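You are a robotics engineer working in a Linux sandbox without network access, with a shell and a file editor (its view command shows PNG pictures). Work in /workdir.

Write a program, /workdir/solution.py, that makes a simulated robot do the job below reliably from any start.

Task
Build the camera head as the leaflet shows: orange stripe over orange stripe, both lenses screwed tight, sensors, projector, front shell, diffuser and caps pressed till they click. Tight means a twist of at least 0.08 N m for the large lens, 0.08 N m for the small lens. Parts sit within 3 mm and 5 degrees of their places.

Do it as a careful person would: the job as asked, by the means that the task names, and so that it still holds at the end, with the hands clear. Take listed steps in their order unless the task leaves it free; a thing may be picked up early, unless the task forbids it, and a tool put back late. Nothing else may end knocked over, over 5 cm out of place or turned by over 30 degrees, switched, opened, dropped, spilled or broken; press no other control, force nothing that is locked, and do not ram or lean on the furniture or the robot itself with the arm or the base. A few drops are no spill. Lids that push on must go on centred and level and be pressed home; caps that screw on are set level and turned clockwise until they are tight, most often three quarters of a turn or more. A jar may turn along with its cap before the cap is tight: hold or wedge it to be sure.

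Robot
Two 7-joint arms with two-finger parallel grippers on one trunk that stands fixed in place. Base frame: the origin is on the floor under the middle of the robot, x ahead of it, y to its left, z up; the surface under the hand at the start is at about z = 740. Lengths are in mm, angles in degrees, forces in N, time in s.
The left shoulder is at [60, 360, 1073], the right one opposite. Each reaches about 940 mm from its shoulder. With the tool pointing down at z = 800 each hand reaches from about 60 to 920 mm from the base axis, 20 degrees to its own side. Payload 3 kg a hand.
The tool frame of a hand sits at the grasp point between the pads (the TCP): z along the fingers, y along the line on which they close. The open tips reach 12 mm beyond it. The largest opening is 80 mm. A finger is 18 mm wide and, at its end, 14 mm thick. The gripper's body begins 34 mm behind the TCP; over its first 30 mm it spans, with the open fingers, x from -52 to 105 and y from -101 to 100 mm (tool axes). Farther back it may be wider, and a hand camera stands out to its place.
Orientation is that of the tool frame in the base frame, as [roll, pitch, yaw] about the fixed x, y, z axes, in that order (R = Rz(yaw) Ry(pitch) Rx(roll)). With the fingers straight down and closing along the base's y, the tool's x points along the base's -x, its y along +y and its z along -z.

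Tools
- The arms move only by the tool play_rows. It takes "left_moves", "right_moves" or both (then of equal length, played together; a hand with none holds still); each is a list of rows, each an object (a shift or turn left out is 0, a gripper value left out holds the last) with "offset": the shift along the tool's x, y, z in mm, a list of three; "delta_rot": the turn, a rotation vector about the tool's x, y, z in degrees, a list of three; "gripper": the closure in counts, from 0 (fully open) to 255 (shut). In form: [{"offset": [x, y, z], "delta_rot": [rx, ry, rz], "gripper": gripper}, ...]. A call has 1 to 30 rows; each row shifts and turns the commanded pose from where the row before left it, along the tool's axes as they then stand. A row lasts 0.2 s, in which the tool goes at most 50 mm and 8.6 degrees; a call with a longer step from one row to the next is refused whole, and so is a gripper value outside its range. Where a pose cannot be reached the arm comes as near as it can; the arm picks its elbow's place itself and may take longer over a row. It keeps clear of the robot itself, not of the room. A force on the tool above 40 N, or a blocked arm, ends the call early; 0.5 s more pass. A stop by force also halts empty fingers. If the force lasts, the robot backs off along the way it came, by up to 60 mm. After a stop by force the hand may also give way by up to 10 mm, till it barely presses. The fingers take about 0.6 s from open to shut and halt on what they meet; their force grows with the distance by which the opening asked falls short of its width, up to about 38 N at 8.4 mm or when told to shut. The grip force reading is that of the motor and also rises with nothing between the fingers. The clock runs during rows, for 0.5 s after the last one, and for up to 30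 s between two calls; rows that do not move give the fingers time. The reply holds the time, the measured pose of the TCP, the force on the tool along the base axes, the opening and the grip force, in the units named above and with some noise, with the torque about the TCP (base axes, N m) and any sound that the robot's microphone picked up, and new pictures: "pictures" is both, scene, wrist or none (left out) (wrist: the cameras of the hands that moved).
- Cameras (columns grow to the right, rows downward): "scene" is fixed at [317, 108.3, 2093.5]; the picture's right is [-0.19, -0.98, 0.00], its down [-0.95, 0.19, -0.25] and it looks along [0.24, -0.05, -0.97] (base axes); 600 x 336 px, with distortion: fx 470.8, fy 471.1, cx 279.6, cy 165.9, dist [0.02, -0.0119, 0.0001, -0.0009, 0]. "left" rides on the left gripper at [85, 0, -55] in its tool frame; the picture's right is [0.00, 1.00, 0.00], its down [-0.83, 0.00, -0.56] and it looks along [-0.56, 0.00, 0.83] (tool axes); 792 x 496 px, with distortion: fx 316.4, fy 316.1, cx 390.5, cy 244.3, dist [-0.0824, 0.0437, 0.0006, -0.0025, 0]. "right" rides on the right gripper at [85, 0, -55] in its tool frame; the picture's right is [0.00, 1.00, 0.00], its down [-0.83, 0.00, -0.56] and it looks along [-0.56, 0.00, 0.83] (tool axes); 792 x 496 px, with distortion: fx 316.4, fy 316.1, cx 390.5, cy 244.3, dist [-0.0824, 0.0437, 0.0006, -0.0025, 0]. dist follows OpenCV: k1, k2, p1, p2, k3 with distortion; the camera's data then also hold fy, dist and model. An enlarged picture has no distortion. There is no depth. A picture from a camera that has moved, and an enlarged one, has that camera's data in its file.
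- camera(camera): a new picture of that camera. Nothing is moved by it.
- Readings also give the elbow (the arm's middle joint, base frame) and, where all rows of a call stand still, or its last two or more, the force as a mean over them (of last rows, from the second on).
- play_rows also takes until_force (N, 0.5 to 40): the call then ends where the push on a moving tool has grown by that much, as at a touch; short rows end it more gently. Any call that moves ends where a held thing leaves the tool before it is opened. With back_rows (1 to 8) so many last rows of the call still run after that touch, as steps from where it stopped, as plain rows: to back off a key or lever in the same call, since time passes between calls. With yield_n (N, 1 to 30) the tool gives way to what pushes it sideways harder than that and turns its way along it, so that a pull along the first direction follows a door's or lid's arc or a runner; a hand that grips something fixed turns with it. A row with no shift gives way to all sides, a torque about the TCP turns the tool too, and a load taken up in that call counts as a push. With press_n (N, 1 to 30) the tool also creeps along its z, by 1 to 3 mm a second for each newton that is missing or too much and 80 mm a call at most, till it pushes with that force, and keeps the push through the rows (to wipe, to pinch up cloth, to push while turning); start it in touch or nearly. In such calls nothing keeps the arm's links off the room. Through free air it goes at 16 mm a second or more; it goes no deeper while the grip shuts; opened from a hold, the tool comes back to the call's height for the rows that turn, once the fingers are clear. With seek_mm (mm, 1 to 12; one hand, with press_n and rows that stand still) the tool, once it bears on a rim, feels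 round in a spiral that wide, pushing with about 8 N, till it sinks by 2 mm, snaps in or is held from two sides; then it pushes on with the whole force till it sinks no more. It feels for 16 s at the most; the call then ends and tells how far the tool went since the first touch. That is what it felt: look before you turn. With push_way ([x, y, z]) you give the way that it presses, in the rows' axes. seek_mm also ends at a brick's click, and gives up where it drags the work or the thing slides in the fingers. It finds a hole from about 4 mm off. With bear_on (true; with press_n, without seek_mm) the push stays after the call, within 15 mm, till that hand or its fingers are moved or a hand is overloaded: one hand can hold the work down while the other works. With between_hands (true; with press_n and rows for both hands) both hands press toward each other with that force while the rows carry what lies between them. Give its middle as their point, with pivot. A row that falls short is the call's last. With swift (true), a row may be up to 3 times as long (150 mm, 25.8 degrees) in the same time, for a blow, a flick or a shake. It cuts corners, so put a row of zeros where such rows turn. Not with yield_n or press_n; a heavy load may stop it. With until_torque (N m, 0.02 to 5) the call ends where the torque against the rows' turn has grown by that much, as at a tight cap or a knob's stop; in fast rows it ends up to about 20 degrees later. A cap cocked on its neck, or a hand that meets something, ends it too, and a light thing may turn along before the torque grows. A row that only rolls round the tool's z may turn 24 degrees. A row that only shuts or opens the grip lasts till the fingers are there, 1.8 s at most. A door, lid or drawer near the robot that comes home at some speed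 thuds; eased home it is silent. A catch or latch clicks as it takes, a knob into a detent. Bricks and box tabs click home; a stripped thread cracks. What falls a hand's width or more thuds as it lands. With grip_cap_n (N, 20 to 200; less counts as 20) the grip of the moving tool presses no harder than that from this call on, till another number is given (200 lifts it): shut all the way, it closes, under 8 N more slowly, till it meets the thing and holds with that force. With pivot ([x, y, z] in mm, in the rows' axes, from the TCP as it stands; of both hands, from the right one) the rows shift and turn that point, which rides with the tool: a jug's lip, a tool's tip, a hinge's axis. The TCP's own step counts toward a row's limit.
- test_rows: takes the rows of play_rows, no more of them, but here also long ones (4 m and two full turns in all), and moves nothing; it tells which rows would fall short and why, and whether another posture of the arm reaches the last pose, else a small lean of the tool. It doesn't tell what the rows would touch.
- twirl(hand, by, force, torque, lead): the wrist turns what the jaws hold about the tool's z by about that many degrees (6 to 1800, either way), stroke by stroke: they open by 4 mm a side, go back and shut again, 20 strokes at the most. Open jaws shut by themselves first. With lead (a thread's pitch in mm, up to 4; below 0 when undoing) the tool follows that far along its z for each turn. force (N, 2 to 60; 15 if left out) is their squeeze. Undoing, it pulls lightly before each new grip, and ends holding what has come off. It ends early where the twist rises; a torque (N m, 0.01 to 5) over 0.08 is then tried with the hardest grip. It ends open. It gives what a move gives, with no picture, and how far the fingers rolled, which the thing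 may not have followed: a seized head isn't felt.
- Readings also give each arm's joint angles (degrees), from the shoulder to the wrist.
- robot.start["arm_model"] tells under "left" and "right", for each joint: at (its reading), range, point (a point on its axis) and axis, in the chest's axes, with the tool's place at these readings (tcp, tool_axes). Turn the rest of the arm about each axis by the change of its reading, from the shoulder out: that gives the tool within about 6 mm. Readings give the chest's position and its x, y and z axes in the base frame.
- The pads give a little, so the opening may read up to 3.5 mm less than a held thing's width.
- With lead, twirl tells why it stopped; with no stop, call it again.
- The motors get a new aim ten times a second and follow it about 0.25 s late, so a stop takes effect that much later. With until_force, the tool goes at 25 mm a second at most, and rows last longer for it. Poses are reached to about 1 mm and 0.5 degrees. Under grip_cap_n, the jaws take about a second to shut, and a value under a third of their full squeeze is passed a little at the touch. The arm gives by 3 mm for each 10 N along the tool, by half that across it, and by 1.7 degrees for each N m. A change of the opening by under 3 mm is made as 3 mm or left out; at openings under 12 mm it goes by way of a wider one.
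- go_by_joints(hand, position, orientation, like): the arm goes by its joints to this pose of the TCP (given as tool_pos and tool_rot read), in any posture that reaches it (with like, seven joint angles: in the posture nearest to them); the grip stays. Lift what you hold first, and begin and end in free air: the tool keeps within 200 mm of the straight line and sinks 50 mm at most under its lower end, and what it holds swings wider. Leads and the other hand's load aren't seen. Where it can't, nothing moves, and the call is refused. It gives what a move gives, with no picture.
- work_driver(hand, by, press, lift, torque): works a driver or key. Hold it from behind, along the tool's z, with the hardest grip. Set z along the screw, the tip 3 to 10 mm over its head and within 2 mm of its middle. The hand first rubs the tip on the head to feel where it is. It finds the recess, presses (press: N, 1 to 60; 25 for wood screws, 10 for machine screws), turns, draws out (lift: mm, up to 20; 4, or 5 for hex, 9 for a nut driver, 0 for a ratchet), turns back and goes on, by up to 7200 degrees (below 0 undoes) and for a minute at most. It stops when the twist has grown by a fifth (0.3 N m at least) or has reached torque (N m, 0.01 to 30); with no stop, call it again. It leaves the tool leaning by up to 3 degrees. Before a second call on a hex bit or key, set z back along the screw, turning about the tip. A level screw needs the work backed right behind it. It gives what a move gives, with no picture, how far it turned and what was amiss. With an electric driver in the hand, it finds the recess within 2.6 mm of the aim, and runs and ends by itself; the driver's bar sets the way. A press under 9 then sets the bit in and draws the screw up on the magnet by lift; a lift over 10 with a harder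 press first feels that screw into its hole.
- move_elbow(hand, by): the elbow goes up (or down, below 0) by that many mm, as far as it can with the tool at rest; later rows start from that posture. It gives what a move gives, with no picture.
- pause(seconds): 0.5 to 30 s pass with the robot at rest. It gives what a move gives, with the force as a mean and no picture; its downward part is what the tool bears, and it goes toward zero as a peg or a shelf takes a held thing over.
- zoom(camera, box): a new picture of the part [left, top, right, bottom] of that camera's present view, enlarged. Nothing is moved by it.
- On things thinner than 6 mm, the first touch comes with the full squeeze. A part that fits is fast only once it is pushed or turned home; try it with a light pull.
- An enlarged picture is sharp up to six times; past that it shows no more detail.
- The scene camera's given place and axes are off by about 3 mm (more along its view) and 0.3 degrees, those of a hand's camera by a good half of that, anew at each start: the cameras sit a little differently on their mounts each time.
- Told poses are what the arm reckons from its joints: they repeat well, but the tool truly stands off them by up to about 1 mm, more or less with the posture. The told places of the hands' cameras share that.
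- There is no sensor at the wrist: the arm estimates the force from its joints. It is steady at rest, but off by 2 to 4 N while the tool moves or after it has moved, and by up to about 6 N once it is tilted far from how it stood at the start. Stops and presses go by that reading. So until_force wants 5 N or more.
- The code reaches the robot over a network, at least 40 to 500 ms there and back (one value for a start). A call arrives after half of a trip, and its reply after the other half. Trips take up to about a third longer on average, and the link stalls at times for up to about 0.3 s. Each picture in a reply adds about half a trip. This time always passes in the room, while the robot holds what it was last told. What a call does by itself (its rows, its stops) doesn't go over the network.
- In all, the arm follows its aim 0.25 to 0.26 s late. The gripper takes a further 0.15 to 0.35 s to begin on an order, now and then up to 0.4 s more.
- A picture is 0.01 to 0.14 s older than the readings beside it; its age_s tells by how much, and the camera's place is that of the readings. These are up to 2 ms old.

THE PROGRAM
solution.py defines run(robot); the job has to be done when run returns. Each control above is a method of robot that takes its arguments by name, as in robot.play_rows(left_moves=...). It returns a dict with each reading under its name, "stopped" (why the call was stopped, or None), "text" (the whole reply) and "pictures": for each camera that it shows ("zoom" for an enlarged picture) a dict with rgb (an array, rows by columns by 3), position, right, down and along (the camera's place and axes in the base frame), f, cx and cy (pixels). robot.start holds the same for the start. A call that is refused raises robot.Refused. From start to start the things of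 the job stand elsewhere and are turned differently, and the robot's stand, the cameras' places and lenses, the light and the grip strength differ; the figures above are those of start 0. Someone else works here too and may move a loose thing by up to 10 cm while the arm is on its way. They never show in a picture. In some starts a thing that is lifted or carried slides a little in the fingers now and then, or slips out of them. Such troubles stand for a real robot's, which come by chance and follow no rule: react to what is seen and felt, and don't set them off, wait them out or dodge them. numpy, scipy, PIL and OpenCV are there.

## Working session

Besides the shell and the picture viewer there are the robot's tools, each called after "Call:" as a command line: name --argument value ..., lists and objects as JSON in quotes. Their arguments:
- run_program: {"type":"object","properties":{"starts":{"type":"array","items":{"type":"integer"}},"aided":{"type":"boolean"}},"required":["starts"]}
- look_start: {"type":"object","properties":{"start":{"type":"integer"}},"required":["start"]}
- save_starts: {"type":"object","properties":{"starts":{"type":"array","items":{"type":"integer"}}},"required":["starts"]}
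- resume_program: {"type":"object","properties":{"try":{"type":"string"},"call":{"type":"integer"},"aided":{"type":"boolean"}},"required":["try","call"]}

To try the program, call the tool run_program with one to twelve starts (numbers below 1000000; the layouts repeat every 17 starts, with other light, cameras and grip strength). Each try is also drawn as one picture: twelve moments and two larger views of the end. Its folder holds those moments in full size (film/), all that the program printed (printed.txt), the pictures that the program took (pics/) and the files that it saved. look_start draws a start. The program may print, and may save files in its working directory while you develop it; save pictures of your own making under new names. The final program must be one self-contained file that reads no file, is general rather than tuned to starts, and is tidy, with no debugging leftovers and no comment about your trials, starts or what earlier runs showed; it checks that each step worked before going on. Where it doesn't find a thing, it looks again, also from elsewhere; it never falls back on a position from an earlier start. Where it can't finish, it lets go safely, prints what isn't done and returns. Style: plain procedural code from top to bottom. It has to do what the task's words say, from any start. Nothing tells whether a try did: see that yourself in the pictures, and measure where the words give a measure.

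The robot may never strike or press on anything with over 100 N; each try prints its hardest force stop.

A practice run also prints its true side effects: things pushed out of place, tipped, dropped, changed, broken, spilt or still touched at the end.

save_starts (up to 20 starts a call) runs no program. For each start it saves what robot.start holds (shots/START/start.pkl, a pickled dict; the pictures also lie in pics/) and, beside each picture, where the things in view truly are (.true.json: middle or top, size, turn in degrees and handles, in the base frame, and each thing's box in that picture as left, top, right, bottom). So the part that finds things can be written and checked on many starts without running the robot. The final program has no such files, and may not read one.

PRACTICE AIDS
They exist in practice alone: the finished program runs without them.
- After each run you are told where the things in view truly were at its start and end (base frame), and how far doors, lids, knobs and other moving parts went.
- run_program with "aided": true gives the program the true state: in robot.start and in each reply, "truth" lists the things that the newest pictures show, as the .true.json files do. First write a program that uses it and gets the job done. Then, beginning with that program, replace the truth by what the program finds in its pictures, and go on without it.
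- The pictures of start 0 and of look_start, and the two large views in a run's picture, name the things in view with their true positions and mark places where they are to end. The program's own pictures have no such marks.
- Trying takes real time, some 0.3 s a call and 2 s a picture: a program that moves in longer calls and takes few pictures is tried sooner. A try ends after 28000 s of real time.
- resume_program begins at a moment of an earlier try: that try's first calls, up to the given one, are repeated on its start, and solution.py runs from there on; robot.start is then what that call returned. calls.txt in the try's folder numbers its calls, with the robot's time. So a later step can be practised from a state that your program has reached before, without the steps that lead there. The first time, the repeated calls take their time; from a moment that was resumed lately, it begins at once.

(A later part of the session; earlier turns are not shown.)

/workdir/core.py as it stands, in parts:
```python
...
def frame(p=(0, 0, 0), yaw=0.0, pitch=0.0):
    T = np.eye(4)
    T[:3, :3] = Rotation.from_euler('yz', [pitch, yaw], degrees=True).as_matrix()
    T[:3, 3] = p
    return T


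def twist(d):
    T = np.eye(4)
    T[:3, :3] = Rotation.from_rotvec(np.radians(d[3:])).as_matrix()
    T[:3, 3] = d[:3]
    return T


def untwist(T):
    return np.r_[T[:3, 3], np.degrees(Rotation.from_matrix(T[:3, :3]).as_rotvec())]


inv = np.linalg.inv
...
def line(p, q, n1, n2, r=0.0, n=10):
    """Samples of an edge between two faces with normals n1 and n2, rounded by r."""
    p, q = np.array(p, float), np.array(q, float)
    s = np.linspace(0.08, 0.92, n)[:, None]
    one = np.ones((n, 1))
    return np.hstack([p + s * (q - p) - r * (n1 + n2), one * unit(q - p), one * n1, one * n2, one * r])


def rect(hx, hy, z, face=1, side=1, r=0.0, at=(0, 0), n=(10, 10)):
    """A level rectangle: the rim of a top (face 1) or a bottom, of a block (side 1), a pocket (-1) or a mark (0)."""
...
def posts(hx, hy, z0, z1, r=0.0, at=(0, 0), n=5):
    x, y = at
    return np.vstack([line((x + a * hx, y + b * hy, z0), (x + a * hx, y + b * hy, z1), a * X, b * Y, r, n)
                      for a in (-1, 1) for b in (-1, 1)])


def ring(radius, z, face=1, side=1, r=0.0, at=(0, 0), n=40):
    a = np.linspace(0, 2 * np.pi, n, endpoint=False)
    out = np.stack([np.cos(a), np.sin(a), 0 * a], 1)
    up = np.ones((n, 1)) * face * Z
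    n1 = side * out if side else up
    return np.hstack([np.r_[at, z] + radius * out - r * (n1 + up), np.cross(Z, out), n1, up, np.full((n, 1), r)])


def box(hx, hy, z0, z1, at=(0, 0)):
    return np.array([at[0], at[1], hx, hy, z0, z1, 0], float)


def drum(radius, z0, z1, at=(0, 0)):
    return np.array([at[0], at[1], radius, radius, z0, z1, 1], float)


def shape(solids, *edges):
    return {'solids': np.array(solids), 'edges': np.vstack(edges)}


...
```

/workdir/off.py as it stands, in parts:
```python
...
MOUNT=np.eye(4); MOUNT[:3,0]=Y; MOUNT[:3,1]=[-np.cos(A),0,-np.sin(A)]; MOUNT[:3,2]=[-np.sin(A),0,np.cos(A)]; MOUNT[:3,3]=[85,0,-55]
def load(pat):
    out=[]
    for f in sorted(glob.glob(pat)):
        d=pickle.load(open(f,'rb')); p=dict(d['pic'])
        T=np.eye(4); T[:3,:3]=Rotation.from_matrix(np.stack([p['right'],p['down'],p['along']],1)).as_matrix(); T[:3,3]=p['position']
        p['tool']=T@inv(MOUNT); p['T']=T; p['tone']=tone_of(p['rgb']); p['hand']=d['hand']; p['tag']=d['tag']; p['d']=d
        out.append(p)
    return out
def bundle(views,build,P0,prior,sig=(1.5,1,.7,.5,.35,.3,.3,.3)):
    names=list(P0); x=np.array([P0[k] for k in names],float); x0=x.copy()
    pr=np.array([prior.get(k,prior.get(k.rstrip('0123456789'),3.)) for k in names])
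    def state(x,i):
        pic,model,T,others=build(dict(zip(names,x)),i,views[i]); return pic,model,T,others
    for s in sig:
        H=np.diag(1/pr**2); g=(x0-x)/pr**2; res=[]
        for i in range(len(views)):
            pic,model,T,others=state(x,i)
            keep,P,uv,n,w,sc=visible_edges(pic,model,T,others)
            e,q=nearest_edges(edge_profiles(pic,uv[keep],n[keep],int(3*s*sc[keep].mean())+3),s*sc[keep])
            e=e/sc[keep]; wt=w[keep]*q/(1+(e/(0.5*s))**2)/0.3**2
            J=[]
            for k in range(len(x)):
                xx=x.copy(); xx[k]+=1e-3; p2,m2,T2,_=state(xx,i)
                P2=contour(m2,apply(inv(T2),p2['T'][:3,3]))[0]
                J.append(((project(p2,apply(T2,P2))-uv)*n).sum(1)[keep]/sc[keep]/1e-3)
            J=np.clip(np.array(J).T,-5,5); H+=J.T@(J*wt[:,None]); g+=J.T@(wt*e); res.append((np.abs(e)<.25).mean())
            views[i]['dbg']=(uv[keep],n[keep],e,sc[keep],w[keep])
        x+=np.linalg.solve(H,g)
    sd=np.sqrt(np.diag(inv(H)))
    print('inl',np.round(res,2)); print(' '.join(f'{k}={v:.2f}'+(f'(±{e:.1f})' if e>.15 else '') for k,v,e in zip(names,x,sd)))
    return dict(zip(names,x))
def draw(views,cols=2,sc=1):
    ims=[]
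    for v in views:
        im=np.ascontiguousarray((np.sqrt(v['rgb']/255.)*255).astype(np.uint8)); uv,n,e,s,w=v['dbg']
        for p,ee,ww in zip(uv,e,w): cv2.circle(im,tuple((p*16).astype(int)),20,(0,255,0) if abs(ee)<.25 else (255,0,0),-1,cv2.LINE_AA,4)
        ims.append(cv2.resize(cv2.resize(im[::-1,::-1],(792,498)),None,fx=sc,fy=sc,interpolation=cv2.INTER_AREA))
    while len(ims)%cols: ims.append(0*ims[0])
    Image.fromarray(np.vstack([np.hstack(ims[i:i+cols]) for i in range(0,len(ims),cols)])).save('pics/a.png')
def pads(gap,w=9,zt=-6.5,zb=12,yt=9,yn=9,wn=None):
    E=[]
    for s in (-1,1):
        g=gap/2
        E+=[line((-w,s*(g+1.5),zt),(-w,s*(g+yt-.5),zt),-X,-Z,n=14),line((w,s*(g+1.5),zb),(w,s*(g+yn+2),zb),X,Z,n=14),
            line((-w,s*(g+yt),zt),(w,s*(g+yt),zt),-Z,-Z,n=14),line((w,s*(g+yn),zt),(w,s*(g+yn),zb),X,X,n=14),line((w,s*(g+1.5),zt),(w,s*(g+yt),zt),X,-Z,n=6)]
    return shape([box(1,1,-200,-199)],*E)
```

View /workdir/pics/a.png

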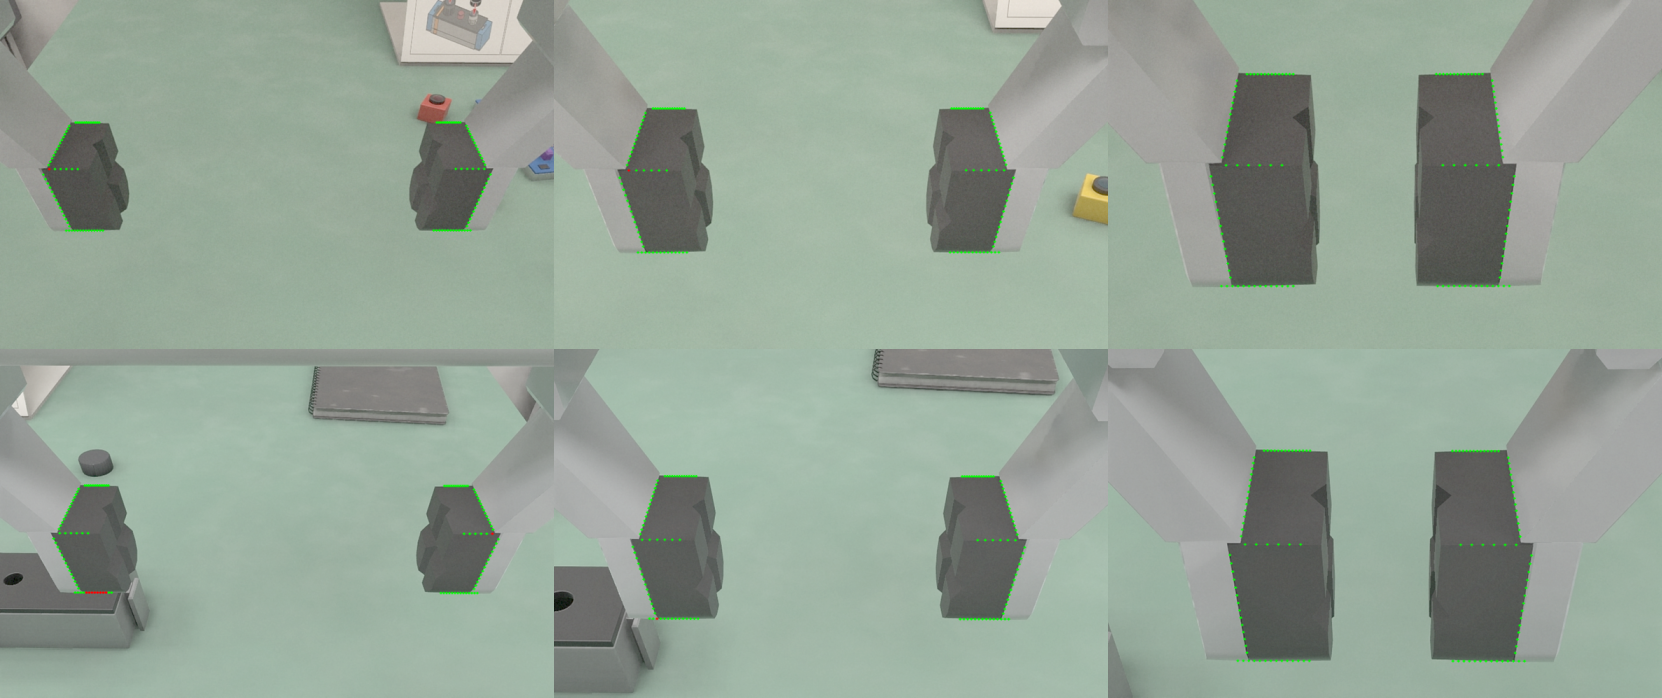

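```bash
cd /workdir; python3 - <<'E'
s=open('off.py').read()
s=s.replace("        out.append(p)\n    return out\n","""        out.append(p)
    for h in ('left','right'):
        L=[p for p in out if p['hand']==h]
        if not L: continue
        D=[]
        for p in L:
            Tt=np.eye(4); Tt[:3,3],Tt[:3,:3]=p['d']['tool']; D.append(untwist(inv(Tt)@p['tool']))
        D=twist(np.median(D,0))
        for p in L: p['tool']=p['tool']@inv(D)
    return out
def cam(p,h):
    return frame(MOUNT[:3,3])@twist(np.array([p[h+k] for k in 'xyzabc']))@frame(-MOUNT[:3,3])@MOUNT
""")
open('off.py','w').write(s)
E
cat > parts0.py <<'E'
from off import *
def back(p):
    E=[rect(p['bx'],p['by'],p['bz'],r=p['br'],n=(24,10)),rect(p['bx'],p['by'],0,-1,r=p['br'],n=(24,1)),posts(p['bx'],p['by'],0,p['bz'],p['br']),
       rect(p['ix'],p['iy'],p['lz'],side=-1,n=(24,10)),rect(p['ox'],p['oy'],p['lz'],side=0,n=(24,10)),
       rect(p['fx'],p['fy'],p['fz'],r=p['fr'],n=(60,10)),rect(p['fx'],p['fy'],0,-1,r=p['fr'],n=(60,10)),
       rect(p['px'],p['py'],p['pz'],side=-1)]
    S=[box(p['fx'],p['fy'],0,p['fz'])]
    for s in (-1,1):
        S+=[box(p['bx'],(p['by']-p['iy'])/2,0,p['bz'],(0,s*(p['by']+p['iy'])/2)),box((p['bx']-p['ex'])/2,p['by'],0,p['bz'],(s*(p['bx']+p['ex'])/2,0)),
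            box(p['ox'],1,0,p['lz'],(0,s*(p['iy']+1))),box(1,p['oy'],0,p['lz'],(s*(p['ix']+1),0)),drum(p['nr'],16,25,(s*p['nx'],p['ny']))]
        E+=[line((s*p['ex'],-20,p['ez']),(s*p['ex'],20,p['ez']),-s*X,Z),ring(p['nt'],p['nz'],side=0,at=(s*p['nx'],p['ny']),n=12),rect(p['tw'],p['ty'],p['tz'],at=(s*p['tx'],0),n=(1,8))]
    return shape(S,*E)
PB=dict(bx=68.5,by=26.5,bz=16,br=.6,ix=63.5,iy=20.1,lz=19.5,ox=65.4,oy=22,fx=85.5,fy=24.5,fz=3.4,fr=.6,px=15.5,py=13.5,pz=9,ex=50.7,ez=16,nr=2.5,nx=57,ny=-10.5,nt=1.5,nz=27,tw=1,ty=10,tz=13,tx=75.5)
def board(p):
    E=[rect(p['bx'],p['by'],p['bz'],n=(24,10)),rect(p['bx'],p['by'],0,-1,n=(24,10))]
    S=[box(p['bx'],p['by'],0,p['bz'])]
    for s in (-1,1): E+=[ring(p['nr'],p['bz'],side=-1,at=(s*p['nx'],p['ny']),n=12)]
    for k in '123':
        S+=[box(p['cw'+k],p['ch'+k],p['bz'],p['cz']-1.5,(p['cx'+k],0))]
        E+=[rect(p['cw'+k],p['ch'+k],p['bz'],-1,at=(p['cx'+k],0),n=(5,5)),posts(p['cw'+k],p['ch'+k],p['bz'],p['cz']-1.5,at=(p['cx'+k],0),n=3),rect(p['cw'+k]-p['cc'],p['ch'+k]-p['cc'],p['cz'],at=(p['cx'+k],0),n=(5,5))]
    return shape(S,*E)
PD=dict(bx=62.5,by=18,bz=6,nr=3,nx=57,ny=-10.5,cw1=8.5,ch1=2.7,cx1=-38,cw2=4,ch2=6,cx2=0,cw3=6.5,ch3=4,cx3=38,cz=14.5,cc=1)
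def rbox(hx,hy,z0,z1,r,n=(12,12)): return np.vstack([rect(hx,hy,z1,r=r,n=n),rect(hx,hy,z0,-1,r=r,n=n),posts(hx,hy,z0,z1,r)])
def sensor(p): return shape([box(p['bx'],p['bx'],0,p['bz']),drum(p['rr'],p['bz'],p['rz'])],rbox(p['bx'],p['bx'],0,p['bz'],p['br']),ring(p['rr'],p['rz']),ring(p['rr'],p['bz'],-1))
PS=dict(bx=12,bz=15,br=1,rr=7,rz=18)
def block(p): return shape([box(p['bx'],p['by'],0,p['bz']-1)],rect(p['bx'],p['by'],p['sz']),rect(p['bx'],p['by'],p['uz'],-1),posts(p['bx'],p['by'],0,p['sz']),rect(p['bx']-p['c'],p['by']-p['c'],p['bz'],side=0))
PK=dict(bx=15,by=13,bz=12,sz=11.2,c=.8,uz=0)
def bumper(p):
    E=[rbox(p['bx'],p['by'],0,p['bz'],p['br'],(6,16))]
    z=p['bz']; E+=[line((p['s1'],-p['sy'],z),(p['s1'],p['sy'],z),-X,Z,.5)]
    for s in (-1,1): E+=[line((p['s0'],s*p['sy'],z),(p['s1'],s*p['sy'],z),-s*Y,Z,.5,4),line((p['s0'],s*p['sy'],z),(p['s0'],s*p['ny'],z),X,Z,.5,4),line((-8,s*p['ny'],z),(p['s0'],s*p['ny'],z),-s*Y,Z,.5,4),line((-8,s*p['ny'],0),(-8,s*p['ny'],z),-s*Y,-X,.5,8)]
    return shape([box(p['bx'],p['by'],0,p['bz'])],*E)
PU=dict(bx=8,by=25,bz=44,br=1,s1=0,s0=-4.5,sy=11,ny=6)
def front(p):
    E=[rect(p['bx'],p['by'],p['bz'],n=(24,12)),rect(p['lx'],p['ly'],0,-1,r=.6,n=(24,12)),posts(p['lx'],p['ly'],0,p['bz']-2,.6),rect(p['sw'],p['sy'],p['bz'],side=0,at=(p['sx'],0),n=(1,10))]
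    for k in '123': E+=[ring(p['hr'+k],p['bz'],side=-1,at=(p['hx'+k],0),n=20)]
    for s in (-1,1): E+=[rect(p['tw'],p['ty'],p['tz'],at=(s*p['tx'],0),n=(1,8))]
    return shape([box(p['lx'],p['ly'],0,p['bz'])],*E)
PF=dict(bx=68.5,by=26.5,bz=36,lx=68.5,ly=26.5,sw=2.5,sy=26,sx=-58,hr1=9.5,hx1=-38,hr2=6.3,hx2=0,hr3=7.6,hx3=38,tw=1,ty=10,tz=28,tx=75.5)
def lens(p): return shape([drum(p['r'],p['z0'],p['z1']-1)],ring(p['r'],p['z1'],r=p['br']),ring(p['r'],p['z0'],-1,r=p['b0']),ring(p['gr'],p['z1'],side=-1))
def cap(p): return shape([drum(p['r'],p['z0'],p['z1']-.5)],ring(p['r'],p['z1'],r=p['br']),ring(p['r'],p['z0'],-1))
E
cat > f2.py <<'E'
from parts0 import *
import sys
ALL=load('runs/008_start0/v_*')
def fit(tag,fn,P,c,yaw,h,C,free=False,pr=None,sig=(2,1.5,1,1,.7,.5,.4,.3,.3,.3,.25)):
    V=[v for v in ALL if v['tag']==tag]
    if free: V+=[v for v in ALL if v['tag'].startswith('fing') and v['hand'][0]==h]
    def build(p,i,v):
        q=p if free else C
        if v['tag'].startswith('fing'):
            return dict(v,T=cam(q,h)),pads(int(v['tag'][4:]),p['pw'],p['pzt'],p['pzb'],p['pyt'],p['pyn']),np.eye(4),[]
        T=frame([p[f'ex_{i}'],p[f'ey_{i}'],p[f'ez_{i}']])@v['tool']@cam(q,h)
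        return dict(v,T=T),fn(p),frame([p['X'],p['Y'],p['Z']],p['yaw']),[]
    P=dict(P,X=c[0],Y=c[1],Z=740,yaw=yaw)
    if free: P.update({k:v for k,v in C.items() if k[0]==h}); P.update(pw=8.73,pzt=-5.5,pzb=9.5,pyt=8.14,pyn=9.32)
    for i in range(len(V)): P.update({f'e{a}_{i}':0 for a in 'xyz'})
    R={k:1. for k in P}; R.update({k:.3 for k in P if k[:3] in('ex_','ey_','ez_')}); R.update({h+k:.15 for k in 'abc'}); R.update({h+k:3 for k in 'xyz'}); R.update(pr or {})
    print('==',tag); p=bundle(V,build,P,R,sig); return V,p
C={h+k:0 for h in 'lr' for k in 'xyzabc'}; C.update(lx=0,ly=-2.27,lz=1.2,rx=-2.08,ry=-.47,rz=-.7)
if __name__=='__main__':
    PB2={('q'+k if k in('lz',) else k):v for k,v in PB.items()}
    V,p=fit('back',lambda p:back(dict(p,lz=p['qlz'])),PB2,(718,29),-6.5,'l',C,True); draw(V[:4],2)
    V,p=fit('front',front,PF,(584,-250),-91,'r',C,True)
E
python3 f2.py
```

```text
== back
inl [0.89 0.85 0.86 0.83 0.85 0.99 0.99 1.  ]
bx=69.22(±0.2) by=26.68 bz=12.90(±0.2) br=-0.18(±0.2) ix=63.24(±0.2) iy=20.37 qlz=19.36 ox=64.85(±0.2) oy=21.98 fx=85.39(±0.3) fy=24.50(±0.2) fz=2.89(±0.4) fr=1.28(±0.7) px=15.63 py=13.59 pz=6.88 ex=50.53 ez=15.00(±0.2) nr=2.50 nx=56.86(±0.2) ny=-9.96 nt=1.46 nz=26.37(±0.2) tw=0.69 ty=9.96 tz=12.22(±0.2) tx=75.17(±0.2) X=718.73 Y=28.79 Z=740.79(±0.4) yaw=-6.40 lx=0.04(±0.2) ly=-2.16 lz=0.78(±0.5) la=0.02 lb=0.04 lc=0.06 pw=8.74 pzt=-6.04(±0.5) pzb=9.03(±0.5) pyt=8.14 pyn=9.32 ex_0=-0.19 ey_0=-0.15(±0.2) ez_0=-0.13(±0.2) ex_1=-0.08(±0.2) ey_1=0.41(±0.2) ez_1=0.01 ex_2=-0.13 ey_2=-0.04(±0.2) ez_2=0.03 ex_3=-0.16(±0.2) ey_3=-0.41(±0.2) ez_3=-0.11(±0.2) ex_4=0.50(±0.2) ey_4=0.21(±0.2) ez_4=0.13 ex_5=0.00(±0.3) ey_5=0.00(±0.3) ez_5=0.00(±0.3) ex_6=0.00(±0.3) ey_6=0.00(±0.3) ez_6=0.00(±0.3) ex_7=0.00(±0.3) ey_7=0.00(±0.3) ez_7=0.00(±0.3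)
== front
inl [0.96 0.99 0.67 0.87 0.96 0.99 1.  ]
bx=69.21(±0.2) by=26.74 bz=36.08(±0.4) lx=68.94(±0.3) ly=26.88(±0.3) sw=2.59 sy=25.92(±0.2) sx=-59.13(±0.2) hr1=9.49 hx1=-37.73 hr2=6.17 hx2=0.02 hr3=7.50 hx3=37.63 tw=0.91 ty=9.25 tz=28.65(±0.5) tx=75.13(±0.2) X=583.70(±0.2) Y=-250.05(±0.2) Z=740.21(±0.5) yaw=-90.63 rx=-1.99(±0.2) ry=-0.59(±0.2) rz=0.13(±0.6) ra=-0.01 rb=-0.05 rc=-0.09 pw=8.76 pzt=-4.82(±0.5) pzb=10.18(±0.5) pyt=8.15 pyn=9.33 ex_0=-0.28(±0.2) ey_0=0.03(±0.2) ez_0=-0.03(±0.2) ex_1=-0.26(±0.2) ey_1=-0.12(±0.2) ez_1=0.06(±0.2) ex_2=0.16(±0.2) ey_2=-0.00(±0.2) ez_2=0.04(±0.2) ex_3=0.40(±0.2) ey_3=0.10(±0.2) ez_3=-0.08(±0.2) ex_4=0.00(±0.3) ey_4=0.00(±0.3) ez_4=0.00(±0.3) ex_5=0.00(±0.3) ey_5=0.00(±0.3) ez_5=0.00(±0.3) ex_6=0.00(±0.3) ey_6=0.00(±0.3) ez_6=0.00(±0.3)
```

View /workdir/pics/a.png

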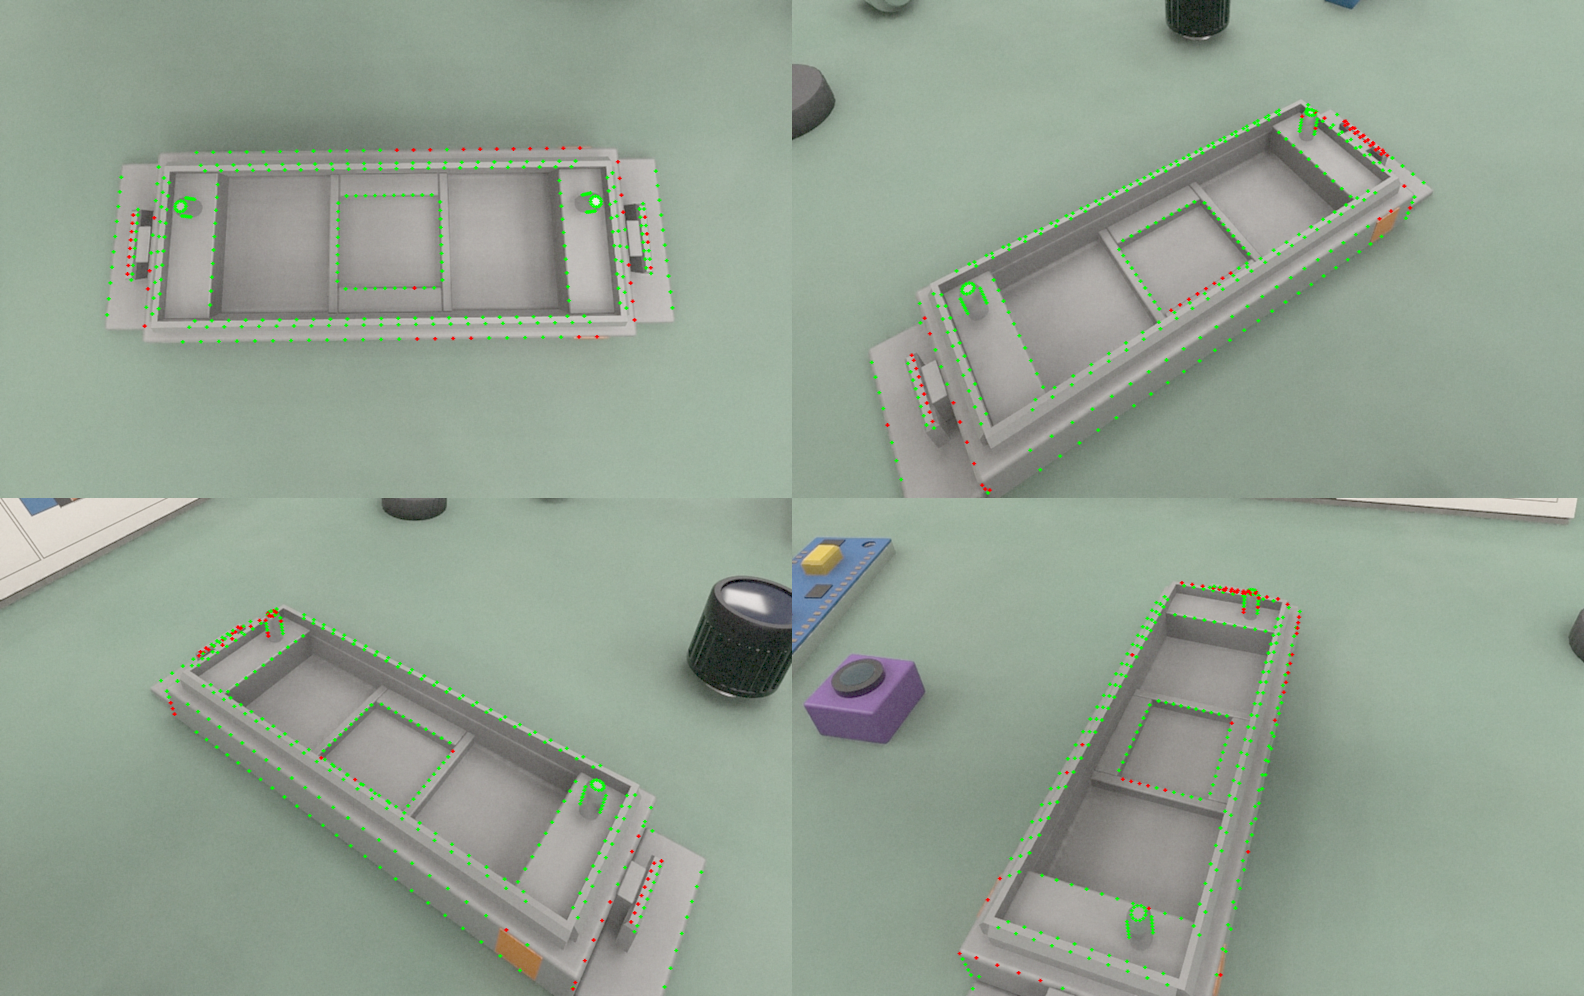

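```bash
cd /workdir; sed -i "s/for k,v,e in zip(names,x,sd)))/for k,v,e in zip(names,x,sd) if k[2:3]!='_'))/" off.py; cat > f3.py <<'E'
from f2 import *
C.update(lx=0.02,ly=-2.2,lz=.8,la=0,lb=.05,lc=.04,rx=-2.03,ry=-.55,rz=-1.1,ra=0,rb=0,rc=-.07)
pr={'Z':.15}
PB.update(bx=69.7,by=27,bz=13.5,ix=63.7,iy=20.5,lz=19.7,ox=65.3,oy=22.1,fx=86,fy=24.8,fz=3,px=15.7,py=13.7,pz=7,ex=50.9,ez=15,nx=57.3,ny=-10,tx=75.7,tz=12.3)
PB2={('q'+k if k in('lz',) else k):v for k,v in PB.items()}
W=[]
V,p=fit('back',lambda p:back(dict(p,lz=p['qlz'])),PB2,(718.7,28.8),-6.4,'l',C,pr=pr,sig=[.5,.4,.3,.3,.3,.3])
V,p=fit('front',front,dict(PF,bx=69.5,by=27,lx=69.5,ly=27,sx=-59.5,ty=9.5,tz=28.6),(583.7,-250),-90.6,'r',C,pr=pr);W+=V[1:3]
V,p=fit('board',board,PD,(750,194),8,'l',C,pr=pr);W+=V[1:3]
V,p=fit('sensor',sensor,PS,(720,133),-90,'l',C,pr=pr);W+=V[1:2]
V,p=fit('block',block,PK,(474,-2),94,'l',C,pr=pr);W+=V[1:2]
V,p=fit('bumper',bumper,PU,(564,168),-131,'l',C,pr=pr);W+=V[0:2]
V,p=fit('llens',lens,dict(r=15,z0=6,z1=36,br=1,b0=.5,gr=12.5),(632,-64),0,'r',C,pr=pr);W+=V[1:2]
V,p=fit('lcap',cap,dict(r=18,z0=0,z1=12,br=.3),(795,-126),0,'r',C,pr=pr);W+=V[1:2]
V,p=fit('scap',cap,dict(r=15,z0=0,z1=12,br=.3),(791,-242),0,'r',C,pr=pr);W+=V[1:2]
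V,p=fit('diff',cap,dict(r=9,z0=4,z1=15,br=1),(731,-232),0,'r',C,pr=pr);W+=V[1:2]
draw(W,3,.75)
E
python3 f3.py
```

```text
== back
inl [0.9  0.84 0.81 0.82 0.86]
bx=69.44 by=26.74 bz=13.19(±0.2) br=0.01(±0.2) ix=63.39 iy=20.41 qlz=19.52 ox=65.01 oy=22.03 fx=85.60 fy=24.59(±0.2) fz=2.76(±0.4) fr=0.93(±0.7) px=15.69 py=13.68 pz=6.93 ex=50.67 ez=15.10(±0.2) nr=2.51 nx=56.99 ny=-9.98 nt=1.47 nz=26.54 tw=0.90 ty=10.00 tz=12.25(±0.2) tx=75.64 X=718.83 Y=28.77 Z=740.16 yaw=-6.38
== front
inl [0.97 0.98 0.68 0.93]
bx=69.53 by=26.86 bz=36.62(±0.2) lx=69.44 ly=26.77(±0.2) sw=2.61 sy=26.83 sx=-59.39 hr1=9.54 hx1=-37.89 hr2=6.19 hx2=0.03 hr3=7.54 hx3=37.79 tw=0.90 ty=9.27 tz=29.12(±0.3) tx=75.47 X=583.79(±0.2) Y=-250.08(±0.2) Z=740.03 yaw=-90.66
== board
inl [0.97 0.97 0.97 0.94 0.96]
bx=62.42 by=17.96 bz=7.79 nr=2.95 nx=56.95 ny=-9.98 cw1=8.98 ch1=3.00 cx1=-37.92 cw2=4.00 ch2=5.98 cx2=0.04 cw3=7.00 ch3=4.50 cx3=38.01 cz=14.90 cc=0.93 X=750.17 Y=193.58 Z=740.10 yaw=8.30
== sensor
inl [1.   0.98 0.9  0.94 0.95]
bx=11.98 bz=15.21 br=1.13(±0.2) rr=7.49 rz=18.16 X=720.74 Y=132.50 Z=740.06 yaw=-89.43(±0.2)
== block
inl [1.   0.98 0.99 1.   0.98]
bx=14.97 by=12.99 bz=12.33(±0.3) sz=11.24(±0.3) c=0.98 uz=1.46(±0.3) X=474.43 Y=-2.42 Z=740.04 yaw=94.07
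== bumper
inl [0.97 0.78 0.79 0.89 0.9 ]
bx=7.74 by=24.95 bz=43.53(±0.2) br=0.55(±0.2) s1=-1.10 s0=-5.13 sy=10.44 ny=5.60 X=565.32 Y=167.07 Z=740.18 yaw=-130.63
== llens
inl [1.   0.92 0.92 0.89]
r=14.96 z0=6.77(±0.6) z1=36.66(±0.3) br=1.49(±0.2) b0=0.70(±0.7) gr=12.42 X=631.94(±0.2) Y=-63.52(±0.2) Z=740.03 yaw=-0.00(±1.0)
== lcap
inl [0.9  1.   0.99 1.  ]
r=17.93 z0=1.21(±0.3) z1=13.40(±0.3) br=2.37(±0.2) X=794.72(±0.2) Y=-126.28(±0.2) Z=740.06 yaw=0.00(±1.0)
== scap
inl [0.97 0.99 0.99 1.  ]
r=14.95 z0=1.09(±0.3) z1=13.31(±0.3) br=2.43(±0.2) X=790.91(±0.2) Y=-241.74(±0.2) Z=740.05 yaw=0.00(±1.0)
== diff
inl [1.   1.   1.   0.97]
r=8.91 z0=4.65(±0.3) z1=14.69(±0.3) br=-0.21(±0.2) X=731.13(±0.2) Y=-231.99(±0.2) Z=740.01 yaw=-0.00(±1.0)
```

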